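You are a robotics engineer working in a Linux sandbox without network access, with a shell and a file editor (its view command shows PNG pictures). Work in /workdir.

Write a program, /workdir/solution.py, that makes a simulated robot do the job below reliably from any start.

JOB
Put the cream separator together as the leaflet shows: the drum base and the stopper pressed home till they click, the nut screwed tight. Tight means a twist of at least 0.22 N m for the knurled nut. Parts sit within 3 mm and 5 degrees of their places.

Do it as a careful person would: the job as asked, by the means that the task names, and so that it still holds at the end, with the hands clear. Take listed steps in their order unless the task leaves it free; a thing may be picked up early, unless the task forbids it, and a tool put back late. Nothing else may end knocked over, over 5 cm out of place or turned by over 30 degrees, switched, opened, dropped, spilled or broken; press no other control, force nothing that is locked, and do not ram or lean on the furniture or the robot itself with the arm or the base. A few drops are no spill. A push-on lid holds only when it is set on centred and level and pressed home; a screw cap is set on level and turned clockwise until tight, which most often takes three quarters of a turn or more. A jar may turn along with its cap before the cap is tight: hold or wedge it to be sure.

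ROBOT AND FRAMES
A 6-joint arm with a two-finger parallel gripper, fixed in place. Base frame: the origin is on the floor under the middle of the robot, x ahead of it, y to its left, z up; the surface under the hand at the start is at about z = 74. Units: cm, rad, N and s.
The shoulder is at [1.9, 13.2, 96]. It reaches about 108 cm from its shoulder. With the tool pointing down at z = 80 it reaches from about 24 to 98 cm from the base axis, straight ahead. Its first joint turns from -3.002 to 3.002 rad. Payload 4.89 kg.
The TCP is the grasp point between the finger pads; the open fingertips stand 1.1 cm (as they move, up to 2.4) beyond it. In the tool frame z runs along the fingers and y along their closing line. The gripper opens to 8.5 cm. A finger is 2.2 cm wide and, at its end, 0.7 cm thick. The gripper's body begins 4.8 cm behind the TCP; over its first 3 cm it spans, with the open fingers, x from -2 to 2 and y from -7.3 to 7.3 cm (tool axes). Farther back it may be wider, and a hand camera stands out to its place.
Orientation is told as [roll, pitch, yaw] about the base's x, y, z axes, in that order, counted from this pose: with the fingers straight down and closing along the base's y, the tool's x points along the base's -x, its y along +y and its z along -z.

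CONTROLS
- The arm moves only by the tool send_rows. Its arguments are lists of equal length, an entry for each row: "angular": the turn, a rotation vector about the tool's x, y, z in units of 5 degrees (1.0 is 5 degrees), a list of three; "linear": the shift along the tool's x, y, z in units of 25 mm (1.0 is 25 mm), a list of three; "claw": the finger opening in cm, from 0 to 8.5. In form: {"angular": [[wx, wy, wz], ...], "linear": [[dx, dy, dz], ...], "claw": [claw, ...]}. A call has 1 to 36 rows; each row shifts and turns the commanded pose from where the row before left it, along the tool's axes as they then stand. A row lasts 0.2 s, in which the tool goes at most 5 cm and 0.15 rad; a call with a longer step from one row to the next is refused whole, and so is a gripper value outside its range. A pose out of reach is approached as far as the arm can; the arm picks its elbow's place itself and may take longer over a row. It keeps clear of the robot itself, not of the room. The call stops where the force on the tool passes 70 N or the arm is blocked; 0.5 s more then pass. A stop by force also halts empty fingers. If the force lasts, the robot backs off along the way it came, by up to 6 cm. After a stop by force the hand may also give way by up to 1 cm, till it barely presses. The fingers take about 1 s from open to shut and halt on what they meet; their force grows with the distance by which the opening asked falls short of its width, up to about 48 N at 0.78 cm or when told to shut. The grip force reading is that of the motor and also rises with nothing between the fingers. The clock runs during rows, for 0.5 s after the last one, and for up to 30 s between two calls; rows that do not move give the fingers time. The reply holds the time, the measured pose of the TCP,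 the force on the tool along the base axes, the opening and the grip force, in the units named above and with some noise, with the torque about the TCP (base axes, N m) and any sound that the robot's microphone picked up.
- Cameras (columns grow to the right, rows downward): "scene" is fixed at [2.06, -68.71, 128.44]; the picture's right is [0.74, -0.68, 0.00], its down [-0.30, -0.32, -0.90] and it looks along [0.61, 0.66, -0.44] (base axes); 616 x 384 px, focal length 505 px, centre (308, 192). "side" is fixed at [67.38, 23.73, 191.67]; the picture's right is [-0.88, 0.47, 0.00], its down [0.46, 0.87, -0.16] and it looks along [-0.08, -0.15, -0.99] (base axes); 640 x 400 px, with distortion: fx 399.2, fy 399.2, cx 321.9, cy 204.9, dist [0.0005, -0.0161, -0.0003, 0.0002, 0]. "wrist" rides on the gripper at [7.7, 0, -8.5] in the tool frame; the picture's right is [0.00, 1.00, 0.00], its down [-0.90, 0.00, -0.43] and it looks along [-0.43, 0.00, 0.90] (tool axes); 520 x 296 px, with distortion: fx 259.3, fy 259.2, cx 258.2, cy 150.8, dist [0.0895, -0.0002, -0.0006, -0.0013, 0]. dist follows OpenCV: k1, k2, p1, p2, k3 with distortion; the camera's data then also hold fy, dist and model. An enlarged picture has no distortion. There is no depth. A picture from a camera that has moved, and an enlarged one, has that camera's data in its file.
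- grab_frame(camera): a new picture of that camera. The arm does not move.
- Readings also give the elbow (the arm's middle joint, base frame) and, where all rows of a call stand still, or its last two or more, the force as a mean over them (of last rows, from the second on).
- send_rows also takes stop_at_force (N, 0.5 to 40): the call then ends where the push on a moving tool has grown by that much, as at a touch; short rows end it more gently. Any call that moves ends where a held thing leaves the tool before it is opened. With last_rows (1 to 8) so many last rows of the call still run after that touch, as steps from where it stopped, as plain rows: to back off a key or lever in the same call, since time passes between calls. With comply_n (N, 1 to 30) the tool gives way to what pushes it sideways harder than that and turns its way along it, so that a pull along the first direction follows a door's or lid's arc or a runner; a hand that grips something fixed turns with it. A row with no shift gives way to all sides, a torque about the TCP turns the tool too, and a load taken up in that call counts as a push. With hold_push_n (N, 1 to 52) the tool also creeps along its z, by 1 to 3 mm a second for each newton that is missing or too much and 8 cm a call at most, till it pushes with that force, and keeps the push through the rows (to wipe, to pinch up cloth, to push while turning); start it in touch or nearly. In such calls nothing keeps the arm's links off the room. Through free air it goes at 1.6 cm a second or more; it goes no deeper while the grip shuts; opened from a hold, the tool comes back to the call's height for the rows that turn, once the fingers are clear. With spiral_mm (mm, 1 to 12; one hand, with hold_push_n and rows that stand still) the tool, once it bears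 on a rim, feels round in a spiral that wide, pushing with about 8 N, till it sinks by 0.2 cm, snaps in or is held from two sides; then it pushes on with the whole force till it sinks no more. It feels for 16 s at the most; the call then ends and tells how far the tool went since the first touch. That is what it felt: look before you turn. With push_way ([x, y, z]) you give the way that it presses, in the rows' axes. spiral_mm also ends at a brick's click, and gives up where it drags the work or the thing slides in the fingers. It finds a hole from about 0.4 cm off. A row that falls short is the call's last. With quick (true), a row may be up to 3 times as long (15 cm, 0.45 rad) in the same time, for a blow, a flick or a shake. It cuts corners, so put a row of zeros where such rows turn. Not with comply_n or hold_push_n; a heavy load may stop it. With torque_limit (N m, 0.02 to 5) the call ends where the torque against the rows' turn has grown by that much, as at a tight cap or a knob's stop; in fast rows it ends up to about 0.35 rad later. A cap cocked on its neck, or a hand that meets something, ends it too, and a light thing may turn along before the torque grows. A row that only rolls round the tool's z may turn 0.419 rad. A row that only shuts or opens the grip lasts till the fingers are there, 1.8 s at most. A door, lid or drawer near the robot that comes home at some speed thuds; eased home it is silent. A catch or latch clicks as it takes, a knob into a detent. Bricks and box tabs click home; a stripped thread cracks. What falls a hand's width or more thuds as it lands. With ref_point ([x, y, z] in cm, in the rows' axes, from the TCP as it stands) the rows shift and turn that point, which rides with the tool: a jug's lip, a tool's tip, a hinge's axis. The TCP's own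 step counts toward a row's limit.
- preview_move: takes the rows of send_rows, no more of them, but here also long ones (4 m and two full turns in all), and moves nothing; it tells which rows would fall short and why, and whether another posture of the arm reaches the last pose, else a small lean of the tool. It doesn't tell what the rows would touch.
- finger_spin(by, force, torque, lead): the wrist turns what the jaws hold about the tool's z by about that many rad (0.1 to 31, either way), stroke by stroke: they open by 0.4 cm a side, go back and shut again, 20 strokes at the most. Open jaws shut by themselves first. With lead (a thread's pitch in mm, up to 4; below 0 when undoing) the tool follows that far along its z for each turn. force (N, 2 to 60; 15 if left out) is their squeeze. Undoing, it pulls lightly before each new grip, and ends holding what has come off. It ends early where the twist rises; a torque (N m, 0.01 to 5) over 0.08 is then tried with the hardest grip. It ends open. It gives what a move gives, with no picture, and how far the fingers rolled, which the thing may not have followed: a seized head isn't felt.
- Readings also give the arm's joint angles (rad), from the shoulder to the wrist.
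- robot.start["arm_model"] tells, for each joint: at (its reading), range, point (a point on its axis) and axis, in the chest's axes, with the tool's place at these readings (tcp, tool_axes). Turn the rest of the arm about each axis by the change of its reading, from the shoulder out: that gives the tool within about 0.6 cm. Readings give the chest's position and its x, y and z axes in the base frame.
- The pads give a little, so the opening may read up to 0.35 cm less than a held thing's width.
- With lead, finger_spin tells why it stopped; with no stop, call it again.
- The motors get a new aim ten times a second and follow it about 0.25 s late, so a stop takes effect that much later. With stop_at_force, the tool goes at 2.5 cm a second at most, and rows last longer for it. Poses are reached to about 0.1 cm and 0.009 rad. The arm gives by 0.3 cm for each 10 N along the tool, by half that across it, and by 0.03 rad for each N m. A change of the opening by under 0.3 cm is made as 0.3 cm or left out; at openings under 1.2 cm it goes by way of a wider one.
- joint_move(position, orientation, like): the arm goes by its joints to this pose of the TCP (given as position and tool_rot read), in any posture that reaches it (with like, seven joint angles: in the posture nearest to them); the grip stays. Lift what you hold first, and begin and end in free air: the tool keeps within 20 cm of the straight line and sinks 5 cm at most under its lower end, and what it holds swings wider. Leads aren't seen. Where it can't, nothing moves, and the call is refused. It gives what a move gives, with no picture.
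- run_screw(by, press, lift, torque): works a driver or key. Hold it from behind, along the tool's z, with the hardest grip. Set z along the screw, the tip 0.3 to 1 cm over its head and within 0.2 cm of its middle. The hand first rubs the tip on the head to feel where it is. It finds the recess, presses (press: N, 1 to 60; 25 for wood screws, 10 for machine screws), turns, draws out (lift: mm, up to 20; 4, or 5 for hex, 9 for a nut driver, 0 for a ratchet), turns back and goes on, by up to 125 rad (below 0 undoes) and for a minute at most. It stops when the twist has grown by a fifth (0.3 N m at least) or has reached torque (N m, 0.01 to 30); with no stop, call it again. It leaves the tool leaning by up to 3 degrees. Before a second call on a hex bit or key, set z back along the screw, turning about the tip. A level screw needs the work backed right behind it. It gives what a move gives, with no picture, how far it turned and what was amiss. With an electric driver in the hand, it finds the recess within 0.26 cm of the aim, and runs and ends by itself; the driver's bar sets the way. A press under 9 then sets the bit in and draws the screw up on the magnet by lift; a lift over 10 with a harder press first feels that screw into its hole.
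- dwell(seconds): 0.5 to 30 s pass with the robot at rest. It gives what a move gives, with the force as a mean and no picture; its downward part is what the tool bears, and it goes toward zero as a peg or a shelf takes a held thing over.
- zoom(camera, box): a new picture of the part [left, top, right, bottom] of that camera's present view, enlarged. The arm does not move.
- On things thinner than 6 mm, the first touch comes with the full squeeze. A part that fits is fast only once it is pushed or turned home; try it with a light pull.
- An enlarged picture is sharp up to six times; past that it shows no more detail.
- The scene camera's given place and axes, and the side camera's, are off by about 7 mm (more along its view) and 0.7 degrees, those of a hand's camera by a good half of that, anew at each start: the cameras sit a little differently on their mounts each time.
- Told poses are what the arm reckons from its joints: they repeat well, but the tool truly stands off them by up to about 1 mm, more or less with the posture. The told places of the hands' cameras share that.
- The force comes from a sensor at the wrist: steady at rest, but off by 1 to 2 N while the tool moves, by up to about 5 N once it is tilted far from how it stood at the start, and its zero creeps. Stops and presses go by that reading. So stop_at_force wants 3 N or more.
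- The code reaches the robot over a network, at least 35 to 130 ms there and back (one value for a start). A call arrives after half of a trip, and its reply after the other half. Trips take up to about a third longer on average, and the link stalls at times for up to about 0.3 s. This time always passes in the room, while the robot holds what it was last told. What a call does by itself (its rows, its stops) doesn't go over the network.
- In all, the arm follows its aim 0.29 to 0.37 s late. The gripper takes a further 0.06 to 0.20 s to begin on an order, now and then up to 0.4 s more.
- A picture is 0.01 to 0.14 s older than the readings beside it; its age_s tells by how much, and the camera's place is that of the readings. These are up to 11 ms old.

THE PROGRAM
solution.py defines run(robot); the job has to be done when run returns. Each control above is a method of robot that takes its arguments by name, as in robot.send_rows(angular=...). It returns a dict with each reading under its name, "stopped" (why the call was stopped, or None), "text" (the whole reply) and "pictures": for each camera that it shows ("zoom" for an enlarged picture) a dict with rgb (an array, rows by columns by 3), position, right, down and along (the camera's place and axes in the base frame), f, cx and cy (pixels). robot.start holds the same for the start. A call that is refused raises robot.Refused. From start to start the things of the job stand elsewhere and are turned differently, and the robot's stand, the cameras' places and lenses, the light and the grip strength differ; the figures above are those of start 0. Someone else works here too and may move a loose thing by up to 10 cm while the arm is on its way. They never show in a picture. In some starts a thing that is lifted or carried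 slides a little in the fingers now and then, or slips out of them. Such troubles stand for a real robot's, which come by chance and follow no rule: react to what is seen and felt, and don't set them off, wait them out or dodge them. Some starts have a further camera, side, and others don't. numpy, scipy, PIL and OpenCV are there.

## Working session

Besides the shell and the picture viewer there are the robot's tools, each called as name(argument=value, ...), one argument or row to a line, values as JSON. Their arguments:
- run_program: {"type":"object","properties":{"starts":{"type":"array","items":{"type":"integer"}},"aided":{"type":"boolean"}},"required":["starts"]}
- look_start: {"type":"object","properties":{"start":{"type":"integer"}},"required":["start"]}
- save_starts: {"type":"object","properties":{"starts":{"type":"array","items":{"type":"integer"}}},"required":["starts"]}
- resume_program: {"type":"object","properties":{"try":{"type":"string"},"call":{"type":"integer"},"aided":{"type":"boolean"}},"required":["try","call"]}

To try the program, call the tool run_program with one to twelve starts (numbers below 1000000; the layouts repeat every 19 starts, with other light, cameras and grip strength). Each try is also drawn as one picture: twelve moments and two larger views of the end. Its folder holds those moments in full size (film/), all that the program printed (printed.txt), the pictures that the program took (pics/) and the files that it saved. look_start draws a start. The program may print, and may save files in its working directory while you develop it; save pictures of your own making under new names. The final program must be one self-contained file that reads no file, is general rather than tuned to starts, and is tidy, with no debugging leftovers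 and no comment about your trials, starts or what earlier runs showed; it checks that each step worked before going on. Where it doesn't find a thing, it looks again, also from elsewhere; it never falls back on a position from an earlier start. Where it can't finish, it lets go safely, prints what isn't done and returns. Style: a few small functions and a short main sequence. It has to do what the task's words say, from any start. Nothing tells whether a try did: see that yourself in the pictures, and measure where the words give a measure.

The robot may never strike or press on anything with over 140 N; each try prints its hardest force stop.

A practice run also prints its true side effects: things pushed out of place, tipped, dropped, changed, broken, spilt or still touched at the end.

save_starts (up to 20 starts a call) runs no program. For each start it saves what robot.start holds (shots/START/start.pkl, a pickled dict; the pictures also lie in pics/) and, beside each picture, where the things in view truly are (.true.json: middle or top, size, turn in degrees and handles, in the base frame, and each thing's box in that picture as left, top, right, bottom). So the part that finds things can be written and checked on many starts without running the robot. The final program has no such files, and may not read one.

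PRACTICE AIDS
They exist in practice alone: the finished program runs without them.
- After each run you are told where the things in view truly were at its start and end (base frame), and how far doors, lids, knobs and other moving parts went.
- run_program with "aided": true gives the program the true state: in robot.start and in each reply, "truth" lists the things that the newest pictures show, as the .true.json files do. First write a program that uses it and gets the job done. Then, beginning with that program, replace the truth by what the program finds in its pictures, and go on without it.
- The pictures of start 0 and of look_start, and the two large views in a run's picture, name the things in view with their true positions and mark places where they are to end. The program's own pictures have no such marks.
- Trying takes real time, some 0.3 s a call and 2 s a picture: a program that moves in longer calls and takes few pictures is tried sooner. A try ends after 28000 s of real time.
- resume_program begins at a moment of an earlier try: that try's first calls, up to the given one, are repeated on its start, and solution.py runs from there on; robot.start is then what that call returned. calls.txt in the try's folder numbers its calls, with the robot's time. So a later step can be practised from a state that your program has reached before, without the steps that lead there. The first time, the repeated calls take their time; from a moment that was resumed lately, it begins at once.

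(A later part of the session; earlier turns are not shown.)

```bash
cd /workdir && wc -l src/*.py && cat build.sh && cat src/a_arm.py src/b_eye.py
```

```text
  189 src/a_arm.py
  158 src/b_eye.py
  135 src/c_shapes.py
  135 src/d_fit.py
  165 src/e_find.py
  171 src/f_plan.py
  488 src/g_job.py
 1441 total
#!/bin/bash
# dev build: sources + hooks (+ an experiment)
cd /workdir; cat src/*.py dev/hook.py "$@" > solution.py; python3 -c "exec(open('solution.py').read())"
"""Assembles the cream separator. Units: cm, rad, N. Poses are 4x4 matrices in the base frame."""
import itertools
from collections import namedtuple
from types import SimpleNamespace

import cv2
import numpy as np
from scipy import ndimage
from scipy.spatial.transform import Rotation

UP = np.array([0.0, 0.0, 1.0])
FINGERS_DOWN = np.diag([-1.0, 1.0, -1.0, 1.0])


class Trouble(Exception):
    """A step did not work out."""


# ---------------------------------------------------------------- geometry

def pose(at=(0, 0, 0), yaw=0.0, pitch=0.0, roll=0.0):
    T = np.eye(4)
    T[:3, :3] = Rotation.from_euler("xyz", [roll, pitch, yaw]).as_matrix()
    T[:3, 3] = at
    return T


def tool_pose(at, yaw=0.0, pitch=0.0, roll=0.0):
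    return pose(at, yaw, pitch, roll) @ FINGERS_DOWN


def nudge(step):
    """The pose for a shift (first three numbers) and a rotation vector (last three)."""
    T = pose(step[:3])
    T[:3, :3] = Rotation.from_rotvec(step[3:]).as_matrix()
    return T


def twist(T):
    return np.r_[T[:3, 3], Rotation.from_matrix(T[:3, :3]).as_rotvec()]


def shifted(T, by):
    return pose(by) @ T


def raised(T, by):
    return shifted(T, by * UP)


def drawn_back(T, by):
    return T @ pose((0, 0, -by))


def apply(T, points):
    return np.asarray(points, float) @ T[:3, :3].T + T[:3, 3]


def inverse(T):
    return np.linalg.inv(T)


def unit(v):
    return v / np.maximum(np.linalg.norm(v, axis=-1, keepdims=True), 1e-12)


def wrap(angle):
    return (angle + np.pi) % (2 * np.pi) - np.pi


def lean(T):
    """Angle between a pose's z axis and the vertical."""
    return np.arccos(np.clip(T[2, 2], -1, 1))


def heading(T):
    return np.arctan2(T[1, 0], T[0, 0])


def apart(A, B):
    """Horizontal distance between two poses."""
    return np.linalg.norm(A[:2, 3] - B[:2, 3])


def tip_reach(width):
    """How far the fingertips stand beyond the TCP at this opening."""
    return np.interp(width, [0, 1.2, 2.5, 4, 5.5, 7, 8.5], [2.41, 2.45, 2.41, 2.27, 2.03, 1.66, 1.1])


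# ---------------------------------------------------------------- arm

class Arm:
    FLANGE, WRIST_LINK, SIDESTEP, UPPER, FORE = 24.2, 10.0, 13.4, 42.5, 39.2

    def __init__(self, robot):
        self.robot = robot
        self.shoulder = np.add(robot.start["chest position"], robot.start["arm_model"]["point"][0])
        self.claw = min(robot.start["width"], 8.5)
        self.heard = ""
        self.read(robot.start)
        self.aim = self.T

    def read(self, reply):
        roll, pitch, yaw = reply["tool_rot"]
        self.T = tool_pose(reply["position"], yaw, pitch, roll)
        self.width = reply["width"]
        self.force = np.array(reply.get("mean force", reply["force"]), float)
        self.reply = reply
        self.heard += reply["text"]
        return reply

    def posture(self, T):
        """Where the arm's joints stand for a tool pose, and whether it is in easy reach."""
        x, y, z, at = T[:3].T
        wrist = at - self.FLANGE * z
        off = wrist - self.shoulder
        radius = np.hypot(*off[:2])
        swing = np.arctan2(off[1], off[0]) - np.arcsin(min(self.SIDESTEP / radius, 1))
        ahead, left = np.array([np.cos(swing), np.sin(swing), 0]), np.array([-np.sin(swing), np.cos(swing), 0])
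        link = unit(np.cross(z, left))
        knuckle = wrist - self.WRIST_LINK * link
        span = knuckle - self.SIDESTEP * left - self.shoulder
        length = np.linalg.norm(span)
        rise = np.arctan2(span[2], span @ ahead) + np.arccos(
            np.clip((self.UPPER ** 2 + length ** 2 - self.FORE ** 2) / (2 * self.UPPER * length), -1, 1))
        spin = np.arctan2(y @ link, -x @ link)
        return SimpleNamespace(
            swing=swing, spin=spin, stretch=length,
            chain=[self.shoulder + self.UPPER * (np.cos(rise) * ahead + np.sin(rise) * UP), self.shoulder + span, knuckle, wrist],
            ok=18 < length < self.UPPER + self.FORE - 1 and span @ ahead > 12 and abs(spin) < 2.9 and abs(z @ left) < 0.9)

    def angles(self, T):
        """Yaw, pitch and roll of a tool pose, with the yaw counted within the wrist's travel."""
        roll, pitch, yaw = Rotation.from_matrix((T @ FINGERS_DOWN)[:3, :3]).as_euler("xyz")
        stand = self.posture(T)
        return np.array([stand.swing - stand.spin + wrap(yaw - stand.swing + stand.spin), pitch, roll])

    def way(self, A, B, step, swing=0.13):
        """Evenly spaced poses from A (left out) to B."""
        a, b = np.r_[A[:3, 3], self.angles(A)], np.r_[B[:3, 3], self.angles(B)]
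        count = int(np.ceil(max(np.linalg.norm((b - a)[:3]) / step, np.abs((b - a)[3:]).sum() / swing, 1)))
        return [tool_pose(q[:3], *q[3:]) for q in np.linspace(a, b, count + 1)[1:]]

    def follow(self, poses, **options):
        """Sends the poses as rows; returns why the arm stopped early, or None."""
        steps = [twist(inverse(A) @ B) for A, B in zip([self.aim] + poses, poses)]
        for first in range(0, len(steps), 36):
            batch = np.array(steps[first:first + 36])
            reply = self.read(self.robot.send_rows(
                linear=(batch[:, :3] / 2.5).tolist(), angular=(np.degrees(batch[:, 3:]) / 5).tolist(),
                claw=[float(self.claw)] * len(batch), **options))
            if reply["stopped"]:
                self.aim = self.T
                return reply["stopped"]
        self.aim = self.T if "hold_push_n" in options else poses[-1]
        return None

    def move(self, *goals, step=4.0):
        """Goes through the goals in free air and comes to rest. Tells whether it ended right at the last one."""
        poses = [self.aim]
        for goal in goals:
            poses += self.way(poses[-1], goal, step) + [goal]
        stopped = self.follow(poses[1:] + [goals[-1]])
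        if stopped:
            raise Trouble("the arm was stopped on its way: " + stopped)
        error = twist(inverse(self.aim) @ self.T)
        close = np.linalg.norm(error[:3]) < 0.09 and np.linalg.norm(error[3:]) < 0.008
        self.aim = self.aim @ nudge(error * (0.3 if close else 1))
        return close

    def settle(self, *goals, step=4.0):
        """A move that takes out its remaining error."""
        self.move(*goals, step=step) or self.move(goals[-1]) or self.move(goals[-1])

    def feel(self, goal, force=5.0, step=0.5):
        """Goes toward the goal until something is touched; tells whether it was."""
        return bool(self.follow(self.way(self.aim, goal, step) + [goal] * 2, stop_at_force=force))

    def press(self, force, rows=8, **options):
        """Pushes straight down with this force for a while."""
        return self.follow([self.aim] * rows, hold_push_n=force, push_way=(-self.aim[2, :3]).tolist(), **options)

    def grip(self, claw):
        self.claw = float(np.clip(claw, 0, 8.5))
        self.follow([self.aim])
        return self.width

    def rest(self, seconds=0.6):
        self.read(self.robot.dwell(seconds=seconds))


# ---------------------------------------------------------------- camera

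class View:
    """An undistorted picture of the wrist camera."""

    def __init__(self, picture, eye):
        self.eye, self.rgb, self.f = eye, picture["rgb"], picture["f"]
        self.centre = np.array([picture["cx"], picture["cy"]]) - 0.5
        self.told = camera_pose(picture)
        self.tool, self.width = eye.arm.T, eye.arm.width
        smooth = cv2.GaussianBlur(np.sqrt(self.rgb.astype(np.float32) / 255), (0, 0), 0.8)
        self.gradient = [cv2.Sobel(smooth, cv2.CV_32F, *order) / 8 for order in ((1, 0), (0, 1))]
        self.cache = {}

    @property
    def T(self):
        return self.told @ self.eye.correction

    def project(self, points):
        local = apply(inverse(self.T), points)
        return local[..., :2] / np.maximum(local[..., 2:], 1e-3) * self.f + self.centre

    def pixels_per_cm(self, point):
        return self.f / np.linalg.norm(point - self.T[:3, 3])

    def inside(self, uv, margin=2):
        return np.all((uv > margin) & (uv < np.array(self.rgb.shape[1::-1]) - 1 - margin), axis=-1)

    def trace(self, points, tangents):
        """Pixels and picture normals of points on edges."""
        uv = self.project(points)
        along = unit(self.project(points + 0.01 * tangents) - uv)
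        return uv, along[..., ::-1] * [1, -1]

    def contrast(self, uv, normals):
        """Strength of the edge with the given normal at each pixel (rows of pixels, one normal a row)."""
        gx, gy = (cv2.remap(g, uv.astype(np.float32), None, cv2.INTER_LINEAR) for g in self.gradient)
        nx, ny = normals[:, None, :1], normals[:, None, 1:]
        return np.maximum(np.linalg.norm(gx * nx + gy * ny, axis=-1) - np.linalg.norm(gy * nx - gx * ny, axis=-1), 0)

    def edge_offsets(self, uv, normals, reach):
        """How far along each normal the nearest clear edge lies; NaN where there is none."""
        t = np.arange(-reach - 0.5, reach + 0.6, 0.5)
        strength = self.contrast(uv[:, None] + t[:, None] * normals[:, None], normals)
        low, mid, high = strength[:, :-2], strength[:, 1:-1], strength[:, 2:]
        peaks = (mid >= low) & (mid > high) & (mid > 0.006)
        rows, best = np.arange(len(uv)), (peaks * np.sqrt(mid) * (1 - 0.6 * (t[1:-1] / t[-1]) ** 2)).argmax(1)
        low, mid, high = low[rows, best], mid[rows, best], high[rows, best]
        offsets = t[best + 1] + 0.25 * (low - high) / np.minimum(low - 2 * mid + high, -1e-9)
        return np.where(peaks[rows, best], offsets, np.nan)

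    def edge_maps(self, slack):
        """Thin edges sorted into eight directions, each spread over `slack` pixels."""
        if slack not in self.cache:
            gx, gy = self.gradient
            xx, yy, xy = (gx * gx).sum(2), (gy * gy).sum(2), (gx * gy).sum(2)
            angle, size = 0.5 * np.arctan2(2 * xy, xx - yy), np.sqrt(np.hypot(xx - yy, 2 * xy))
            v, u = np.indices(size.shape, dtype=np.float32)
            beside = [cv2.remap(size, u + s * np.cos(angle), v + s * np.sin(angle), cv2.INTER_LINEAR) for s in (-1, 1)]
            strength = np.clip(size / 0.02 - 0.2, 0, 1) * (size >= np.maximum(*beside))
            spread = np.ones((2 * slack + 1,) * 2, np.uint8)
            self.cache[slack] = np.stack([cv2.GaussianBlur(cv2.dilate(
                strength * (np.cos(2 * angle - k * np.pi / 4) > 0.75), spread), (0, 0), 0.7 * slack) for k in range(8)])
            self.cache[slack][:, [0, -1]] = self.cache[slack][:, :, [0, -1]] = 0
        return self.cache[slack]

    def pixels(self, points, shifts):
        """Row and column of the points, for each of the shifts."""
        back = inverse(self.T)
        x, y, z = np.float32(apply(back, points).T[:, None]) + np.float32(back[:3, :3] @ shifts.T)[..., None]
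        return tuple(np.int32(self.f * q / z + (c + 0.5)).clip(0, n - 1) for q, c, n in zip((y, x), self.centre[::-1], self.rgb.shape))

    def edge_scores(self, points, tangents, shifts, step):
        """For each shift (rows) and point (columns), how well an edge there lies on one of the picture."""
        maps = self.edge_maps(max(1, int(round(0.5 * step * self.pixels_per_cm(points.mean(0))))))
        normals = self.trace(points, tangents)[1]
        bins = np.round(np.arctan2(normals[:, 1], normals[:, 0]) * 8 / np.pi).astype(int) % 8
        return maps[(bins, *self.pixels(points, shifts))]

    def tint(self, colour):
        """The pixels of a colour, judged against the wood of the table."""
        if colour not in self.cache:
            red, green, blue = np.log(cv2.GaussianBlur(self.rgb.astype(np.float32), (0, 0), 0.7) + 4).transpose(2, 0, 1)
            warm, sunny = red - green, green - blue
            wood = (warm > 0.09) & (warm < 0.45) & (sunny > 0.01) & (sunny < 0.45)
            light, glow, brown = (v - np.median(v[wood] if wood.mean() > 0.05 else v) for v in (green, red, red - blue))
            grey = (warm > -0.13) & (np.abs(sunny) < 0.23) & ((warm < 0.13) | (brown < -0.15))
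            bluish = (warm < -0.12) & (sunny < -0.2)
            self.cache.update(
                wood=wood, blue=bluish, red=(warm > 0.42) & (sunny < 0.2), yellow=(sunny > 0.45) & (sunny - warm > 0.3),
                pale=grey & (light > -0.25), white=grey & (light > 0.33), dark=(glow < -0.35) & (brown < -0.17) & ~bluish)
        return self.cache[colour]

    def share_of(self, colour, points):
        """The share of the points that show in this colour."""
        uv = self.project(points)
        u, v = np.round(uv[self.inside(uv)]).astype(int).T
        return self.tint(colour)[v, u].sum() / max(len(u), 1)

    def share_round(self, colour, points, reach):
        """The share of this colour in a band round the points' outline, `reach` cm wide."""
        uv = np.int32(self.project(points).clip(-2000, 2000))
        band, outline = np.zeros(self.rgb.shape[:2], np.uint8), cv2.convexHull(uv)
        cv2.polylines(band, [outline], True, 1, int(2 * reach * self.pixels_per_cm(points.mean(0))) + 1)
        cv2.fillPoly(band, [outline], 0)
        return self.tint(colour)[band > 0].sum() / max(band.sum(), 1)

    def behind_fingers(self, points):
        """Which points the gripper hides."""
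        eye, local = apply(inverse(self.tool), self.T[:3, 3]), apply(inverse(self.tool), points)
        hidden = np.zeros(len(points), bool)
        for x in np.linspace(-1.3, 1.3, 6):
            part = (x - eye[0]) / np.minimum(local[:, 0] - eye[0], -1e-6)
            at = eye + part[:, None] * (local - eye)
            back, out = tip_reach(self.width) - at[:, 2], np.abs(at[:, 1]) - self.width / 2
            hidden |= (part < 1) & (back > -0.15) & (out > -0.08) & (out < np.interp(back, [1.2, 1.8, 4, 6], [0.9, 1.7, 2.4, 7]))
        return hidden


def camera_pose(picture):
    T = pose(picture["position"])
    T[:3, :3] = Rotation.from_matrix(np.array([picture["right"], picture["down"], picture["along"]]).T).as_matrix()
    return T


class Eye:
    """The wrist camera, with the correction of its told mounting."""

    def __init__(self, arm):
        self.arm, self.lens = arm, arm.robot.start["pictures"]["wrist"]
        self.size = np.array(self.lens["rgb"].shape[1::-1])
        self.mount = inverse(arm.T) @ camera_pose(self.lens)
        self.correction = np.eye(4)

    def zoom(self, box):
        reply = self.arm.robot.zoom(camera="wrist", box=[int(round(b)) for b in box])
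        return View(reply["pictures"]["zoom"], self)

    def close_up(self, points):
        """The largest sharp picture that holds the points."""
        local = apply(inverse(self.arm.T @ self.mount @ self.correction), points)
        uv = local[:, :2] / np.maximum(local[:, 2:], 1) * self.lens["f"] + [self.lens["cx"], self.lens["cy"]]
        low, high = np.clip(uv.min(0), 0, self.size), np.clip(uv.max(0), 0, self.size)
        span = self.size * np.clip(((high - low) / self.size).max(), 1 / 6, 1)
        corner = np.clip((low + high - span) / 2, 0, self.size - span)
        return self.zoom(np.r_[corner, corner + span])

    def wide(self):
        """The part of the picture that the fingers leave free."""
        return self.zoom(np.r_[0.2, 0, 0.8, 0.6] * np.tile(self.size, 2))

    def aimed(self, target, distance, yaw, slant):
        """The tool pose that puts the target in the middle of the wide picture, seen at a slant from the vertical."""
        sight = self.mount[:3, :3] @ unit(np.array([0, -0.24, 1]))
        T = tool_pose((0, 0, 0), yaw, np.arctan2(-sight[0], sight[2]) - slant)
        return shifted(T, target - apply(T, self.mount[:3, 3] + distance * sight))
```

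```bash
cd /workdir && cat src/c_shapes.py src/d_fit.py
```

```text
# ---------------------------------------------------------------- the parts' shapes

class Shape:
    """A turned part. `outline` lists its section as (radius, height) from the foot; corners marked with a third
    number show as edges: 1 for a circle, 2 for the flank up to the next corner, 3 for both. `wires` are further
    straight edges, and `annex` is a shape that is fixed to it, with its pose."""

    CELL, PAD, SIDES = 0.025, 8, (-1, 1)

    def __init__(self, colour, outline, wires=(), annex=None):
        self.section = np.array([corner[:2] for corner in outline], float)
        marks = [corner[2] if len(corner) > 2 else 0 for corner in outline]
        self.circles = self.section[[m in (1, 3) for m in marks]]
        self.flanks = [self.section[i:i + 2] for i, m in enumerate(marks) if m in (2, 3)]
        self.colour, self.wires, self.annex = colour, wires, annex
        self.radius, self.height = np.abs(self.section).max(0)
        self.middle, self.bound = np.array([0, 0, self.height / 2]), np.hypot(self.radius, self.height / 2)
        self.skin = np.concatenate([ring(r, z, int(6 + 3 * abs(r)))[0] for a, b in zip(self.section, self.section[1:])
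                                    for r, z in np.linspace(a, b, int(np.linalg.norm(b - a) / 0.7) + 3)[1:-1]])
        self.corner = np.array([-self.radius, 0]) - self.PAD
        solid = np.zeros(np.int_((np.array([self.height, 2 * self.radius]) + 2 * self.PAD) / self.CELL), np.uint8)
        for side in self.SIDES:
            cv2.fillPoly(solid, [np.round((self.section * [side, 1] - self.corner) / self.CELL).astype(np.int32)], 1)
        self.field = self.CELL * (cv2.distanceTransform(1 - solid, cv2.DIST_L2, 5) - cv2.distanceTransform(solid, cv2.DIST_L2, 5))

    def section_distance(self, across, height):
        rows, columns = (np.int_((value - low) / self.CELL + 0.5).clip(0, n - 1)
                         for value, low, n in zip((height, across), self.corner[::-1], self.field.shape))
        return self.field[rows, columns]

    def body_distance(self, points):
        return self.section_distance(np.hypot(points[..., 0], points[..., 1]), points[..., 2])

    def distance(self, points):
        """Distance from the part's surface, below zero inside; the points are in the part's frame."""
        gap = self.body_distance(points)
        return np.minimum(gap, self.annex[0].distance(apply(inverse(self.annex[1]), points))) if self.annex else gap

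    def hides(self, points, eye):
        """Which points the part covers, seen from the eye; all in the part's frame."""
        sight, length = unit(eye - points), np.linalg.norm(eye - points, axis=1)
        nearest = ((self.middle - points) * sight).sum(1)
        near = np.linalg.norm(points + nearest.clip(0, length)[:, None] * sight - self.middle, axis=1) < self.bound
        steps = (np.maximum(nearest[near] - self.bound, 0.12)[:, None] + np.arange(0, 2 * self.bound, 0.1)).clip(0, length[near, None])
        near[near] = (self.distance(points[near, None] + sight[near, None] * steps[..., None]) < -0.06).any(1)
        return near

    def edges(self, eye):
        """Points and tangents of the edges that show from the eye, in the part's frame."""
        lines = [ring(r, z, int(np.clip(20 * r, 28, 90))) for r, z in self.circles]
        lines += [segment(*wire) for wire in self.wires]
        for (r0, z0), (r1, z1) in self.flanks:
            cosine = (r0 + (eye[2] - z0) * (r1 - r0) / (z1 - z0)) / max(np.hypot(*eye[:2]), 1e-6)
            for side in (-1, 1) if abs(cosine) < 0.95 else ():
                angle = np.arctan2(eye[1], eye[0]) + side * np.arccos(cosine)
                lines.append(segment(*[(r * np.cos(angle), r * np.sin(angle), z) for r, z in ((r0, z0), (r1, z1))]))
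        if self.annex:
            annex, T = self.annex
            points, tangents = annex.edges(apply(inverse(T), eye))
            lines.append((apply(T, points), tangents @ T[:3, :3].T))
        points, tangents = (np.concatenate(column) for column in zip(*lines))
        shown = ~self.hides(points, eye)
        return points[shown], tangents[shown]

    def hull(self, margin=0.0):
        """Points round the part, in its frame."""
        points = [ring(r + margin, z, 12)[0] for r, z in self.section]
        return np.concatenate(points + ([apply(self.annex[1], self.annex[0].hull(margin))] if self.annex else []))


class Board(Shape):
    """Something with the same section (x, height) all across its width."""

    SIDES = (1,)

    def __init__(self, outline, width, annex=None):
        super().__init__(None, outline, annex=annex)
        self.half = width / 2
        self.bound = np.hypot(self.bound, self.half)
        self.wires = [((x, -self.half, z), (x, self.half, z)) for x, z in self.circles]
        self.wires += [np.insert(flank, 1, y, axis=1) for flank in self.flanks for y in (-self.half, self.half)]
        self.circles = self.flanks = ()

    def body_distance(self, points):
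        return np.maximum(self.section_distance(points[..., 0], points[..., 2]), np.abs(points[..., 1]) - self.half)


def ring(radius, z, count):
    angle = np.linspace(0, 2 * np.pi, count, endpoint=False)
    return (np.c_[radius * np.cos(angle), radius * np.sin(angle), np.full(count, z)],
            np.c_[-np.sin(angle), np.cos(angle), np.zeros(count)])


def segment(a, b, spacing=0.15):
    a, b = np.array(a, float), np.array(b, float)
    count = int(np.clip(np.linalg.norm(b - a) / spacing, 3, 120))
    return np.linspace(a, b, count + 2)[1:-1], np.tile(unit(b - a), (count, 1))


def spout(colour, shoulder, length):
    pipe = Shape(colour, [(0, 0), (0.9, 0, 2), (0.9, length, 1), (0, length)])
    return Shape(colour, [(5.1, 0), (5.39, 0, 3), (5.39, shoulder, 1), (4.99, shoulder), (4.99, shoulder + 0.6, 1),
                  (4.78, shoulder + 0.79, 1), (4.47, shoulder + 0.79, 1), (4.47, shoulder - 0.2), (4.26, shoulder - 0.4, 1),
                  (4.26, shoulder - 0.6), (5.1, shoulder - 0.6)], annex=(pipe, pose((5.4, 0, shoulder - 1.6), 0, np.radians(96))))


SHAPES = {
    "leaflet": Board([(-7.5, 0), (-7.5, 0.5, 3), (7.5, 26.5, 1), (7.5, 0)], 42),
    "peg board": Board([(-16.3, 0), (-16.3, 0.9, 3), (16.3, 0.9, 1), (16.3, 0)], 16),
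    "peg": Shape(None, [(0, 0), (0.9, 0), (0.9, 4.3), (0, 4.3)]),
    "rack": Board([(-11, 0), (-11, 0.8, 3), (-2.3, 0.8), (-2.3, 1.68, 1), (-1.7, 1.68, 1), (-1.7, 0.8, 2), (1.7, 0.8), (1.7, 1.68, 1),
                   (2.3, 1.68, 1), (2.3, 0.8, 2), (4, 0.8, 1), (4, 0)], 8,
                  (Shape(None, [(0, 0), (1.4, 0), (1.4, 3, 1), (0.6, 3, 1), (0, 3)]), pose((-8.5, 0, 0)))),
    "lugs": Board([(-1.15, 0), (-1.15, 0.35, 3), (1.15, 0.35, 1), (1.15, 0)], 17.5),
    "housing": Shape("pale", [(0, 0), (6.8, 0), (6.75, 1.5), (5.65, 7.4), (5.4, 7.8), (4.99, 7.8), (4.99, 8.47, 1), (4.78, 8.66, 1),
                              (4.47, 8.66, 1), (4.47, 7.8), (0.8, 7.8), (0.8, 8.36, 1), (0.5, 8.36), (0.5, 10), (0.34, 10.16, 1), (0, 10.16)]),
    "drum base": Shape("pale", [(0, 0), (3.8, 0), (3.79, 1.58, 1), (3.59, 1.58, 1), (3.48, 1.35), (3.48, 0.57, 1), (2.6, 0.57), (2.59, 0.76, 1),
                        (1.25, 2.44, 1), (0.9, 2.44, 2), (0.9, 7.67), (0.69, 7.88, 1), (0, 7.88)]),
    "sealing ring": Shape("dark", [(2.94, 0, 1), (3.39, 0, 1), (3.39, 0.35, 1), (2.94, 0.35, 1)]),
    "cone disc": Shape("pale", [(2.7, 0), (2.87, 0.08, 3), (1.4, 2, 1), (0.95, 2, 1), (0.95, 1.75), (1.3, 1.75)]),
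    "top disc": Shape("white", [(2.7, 0), (2.87, 0.05, 3), (1.4, 1.92, 3), (1.4, 2.79, 1), (0.95, 2.79, 1), (0.95, 1.75), (1.3, 1.75)]),
    "hood": Shape("pale", [(3.1, 0), (3.4, 0, 2), (3.39, 2.79, 3), (1.8, 4.9, 3), (1.8, 6, 1), (0.95, 6, 1), (0.95, 4.8), (3.1, 2.5)]),
    "nut": Shape("yellow", [(0.91, 0), (1.68, 0, 3), (1.68, 1.24, 1), (0.91, 1.24, 1)]),
    "skim milk spout": spout("blue", 4.97, 5.9),
    "cream spout": spout("pale", 3.39, 4.42),
    "float chamber": Shape("red", [(0, 0), (5.39, 0, 3), (5.38, 3.79, 1), (5.15, 3.79), (5.05, 3.68, 1), (5.05, 1.32), (2.9, 1.32), (2.9, 1.88, 1),
                            (2.7, 1.88), (2.5, 1.33, 1), (0.48, 1.31, 1), (0, 1.31)]),
    "float": Shape("yellow", [(0, 0), (2.4, 0.12, 3), (2.39, 1.42, 1), (2.24, 1.57, 1), (0, 1.57)]),
    "milk bowl": Shape("pale", [(0, 0), (5, 0), (5.4, 1), (7.99, 3.9), (7.99, 6.99, 1), (7.62, 6.98, 1), (7.62, 4.02, 1), (5.18, 1.2, 1), (1.09, 1.2),
                        (1.09, 2.81, 1), (0.75, 2.82, 1), (0.62, 2.6), (0.62, 0.5), (0, 0.5)]),
    "stopper": Shape("dark", [(0, 0), (0.37, 0, 1), (0.59, 0.22, 3), (0.59, 6.45), (1, 6.45, 1), (1.2, 6.65, 3), (1.2, 8.2, 1), (1, 8.4, 1),
                              (0, 8.4)]),
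}


# ---------------------------------------------------------------- fitting a shape to pictures

class Thing:
    """Something with a shape at a pose."""

    def __init__(self, name, T, shape=None):
        self.name, self.shape, self.T = name, shape or SHAPES[name], T

    def moved(self, T):
        return Thing(self.name, T, self.shape)

    @property
    def middle(self):
        return apply(self.T, self.shape.middle)

    @property
    def lying(self):
        return abs(self.T[2, 2]) < 0.8

    @property
    def pipe(self):
        return Thing("pipe", self.T @ self.shape.annex[1], self.shape.annex[0])

    def distance(self, points):
        return self.shape.distance(apply(inverse(self.T), points))

    def hides(self, points, eye):
        back = inverse(self.T)
        return self.shape.hides(apply(back, points), apply(back, eye))


def showing(view, points, cover):
    shown = view.inside(view.project(points)) & ~view.behind_fingers(points)
    for other in cover:
        shown[shown] = ~other.hides(points[shown], view.T[:3, 3])
    return shown


def visible_edges(view, thing, cover):
    """Points and tangents of the edges that show in the view. `cover` lists the things that may hide them."""
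    points, tangents = thing.shape.edges(apply(inverse(thing.T), view.T[:3, 3]))
    points, tangents = apply(thing.T, points), tangents @ thing.T[:3, :3].T
    shown = showing(view, points, cover)
    return points[shown], tangents[shown]


def visible_skin(view, thing, cover):
    points = apply(thing.T, thing.shape.skin)
    return points[showing(view, points, [thing, *cover])]


def search(views, thing, spans, step, cover=(), by_colour=False):
    """The best match on a grid of poses round the thing's, and its score. `spans` gives the half ranges along and
    about the base's axes."""
    middle = thing.middle
    edges = [(view, *visible_edges(view, thing, cover)) for view in views]
    edges = [(view, points - middle, tangents) for view, points, tangents in edges if len(points) > 15]
    if not edges:
        return thing, 0.0
    spread = np.concatenate([points for _, points, _ in edges])
    every = len(spread) // 150 + 1
    steps = [step] * 3 + [step / np.percentile(np.linalg.norm(np.cross(spread, axis), axis=1), 80) for axis in np.eye(3)]
    axes = [np.linspace(-span, span, 2 * int(np.ceil(span / s)) + 1) for span, s in zip(spans, steps)]
    shifts, turns = (np.stack(np.meshgrid(*part), -1).reshape(-1, 3) for part in (axes[:3], axes[3:]))
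    turns = [nudge(np.r_[middle, turn]) for turn in turns]
    scores = np.array([np.hstack([view.edge_scores(apply(T, points[::every]), tangents[::every] @ T[:3, :3].T, shifts, step)
                                  for view, points, tangents in edges]).mean(1) for T in turns])
    if by_colour:
        view, skin = views[0], visible_skin(views[0], thing, cover) - middle
        scores *= [0.4 + 0.6 * view.tint(thing.shape.colour)[view.pixels(apply(T, skin), shifts)].sum(1) / max(len(skin), 1) for T in turns]
    turn, shift = np.unravel_index(scores.argmax(), scores.shape)
    return thing.moved(shifted(turns[turn], shifts[shift]) @ shifted(thing.T, -middle)), scores.max()


def fit(views, thing, freedom, cover=(), reaches=(0.14, 0.08, 0.05)):
    """Draws the thing's edges onto the pictures' edges. `freedom` tells how far its pose may be off along and about the
    base's axes. Returns the thing at its new pose and the share of its edges that was found."""
    frame, total, share = pose(thing.middle), np.zeros(6), 0.0
    prior = np.diag(1 / np.maximum(freedom, 1e-6) ** 2)
    for reach in reaches:
        slopes, gaps, slack = [], [], []
        for view in views:
            points, tangents = visible_edges(view, thing, cover)
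            if len(points) > 15:
                scale = view.pixels_per_cm(thing.middle)
                uv, normals = view.trace(points, tangents)
                pull = np.stack([((view.project(points + 0.01 * axis) - uv) * normals).sum(1) / 0.01 for axis in np.eye(3)], 1)
                slopes.append(np.c_[pull, np.cross(points - frame[:3, 3], pull)])
                gaps.append(view.edge_offsets(uv, normals, max(2, round(reach * scale))))
                slack.append(np.full(len(points), max(0.7, 0.4 * reaches[-1] * scale)))
        if not gaps:
            return thing, 0.0
        slopes, gaps, slack = map(np.concatenate, (slopes, gaps, slack))
        found, step = np.isfinite(gaps), np.zeros(6)
        slopes, gaps, slack = slopes[found], gaps[found], slack[found]
        for width in (3, 2, 1, 1, 0.7, 0.7):
            weights = 0.2 / slack ** 2 / (1 + ((gaps - slopes @ step) / (width * slack)) ** 2) ** 2
            step = np.linalg.solve(slopes.T * weights @ slopes + prior, slopes.T * weights @ gaps - prior @ total)
        thing, total = thing.moved(frame @ nudge(step) @ inverse(frame) @ thing.T), total + step
        share = np.sum(np.abs(gaps - slopes @ step) < 1.75 * slack) / len(found)
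    return thing, share


def match(views, guess, cover, aside, rise=0.0, tilt=0.0, step=0.15):
    """Searches so far round the guess and fits. A spout's bearing is judged by its pipe alone, and the spout doesn't count as found
    if the pipe is missing where it should show."""
    piped = bool(guess.shape.annex) and sum(len(visible_edges(view, guess.pipe, [guess, *cover])[0]) for view in views) > 40
    turn = 0.1 * (piped or guess.lying)
    seen = search(views, guess, (aside, aside, rise, tilt, tilt, turn * (tilt == 0)), step, cover)[0]
    seen, share = fit(views, seen, (0.3, 0.3, 0.3, 0.1, 0.1, turn) if rise else (0.3, 0.3, 0.05, 0, 0, turn), cover)
    if piped:
        share = min(share, 2 * fit(views, seen.pipe, (0.1, 0.1, 0.1, 0, 0, 0), [seen, *cover], (0.15,))[1])
    return seen, share


def calibrate(eye, views, thing):
    """Corrects the camera's mounting so that all views agree on where an upright thing stands; returns the thing."""
    for spans in ((1.2, 1.2, 0.9, 0, 0, 0), (0.2, 0.2, 0.2, 0, 0, 0), (0,) * 6):
        prior = np.c_[np.diag([0.02 / 0.5] * 3 + [0.02 / 0.008] * 3), np.zeros((6, 3))]
        rows, wanted = [prior], [-prior[:, :6] @ twist(eye.correction)]
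        for view in views:
            seen, share = fit([view], search([view], thing, spans, 0.12)[0], (1, 1, 1, 0, 0, 0))
            if share > 0.5:
                mark, expected = (apply(inverse(view.T) @ T, (0, 0, 8.6)) for T in (seen.T, thing.T))
                trust = np.eye(3) - 0.75 * np.outer(unit(mark), unit(mark))
                rows.append(trust @ np.c_[np.eye(3), np.cross(np.eye(3), mark).T, -view.T[:3, :3].T])
                wanted.append(trust @ (expected - mark))
        if len(rows) < 5:
            raise Trouble(f"the {thing.name} is not to be made out from close by")
        step = np.linalg.lstsq(np.concatenate(rows), np.concatenate(wanted), rcond=None)[0]
        note("calibrate", len(rows) - 1, step, np.abs(np.concatenate(rows) @ step - np.concatenate(wanted))[6:].max())
        eye.correction, thing = eye.correction @ nudge(step[:6]), thing.moved(shifted(thing.T, step[6:]))
    return thing
```

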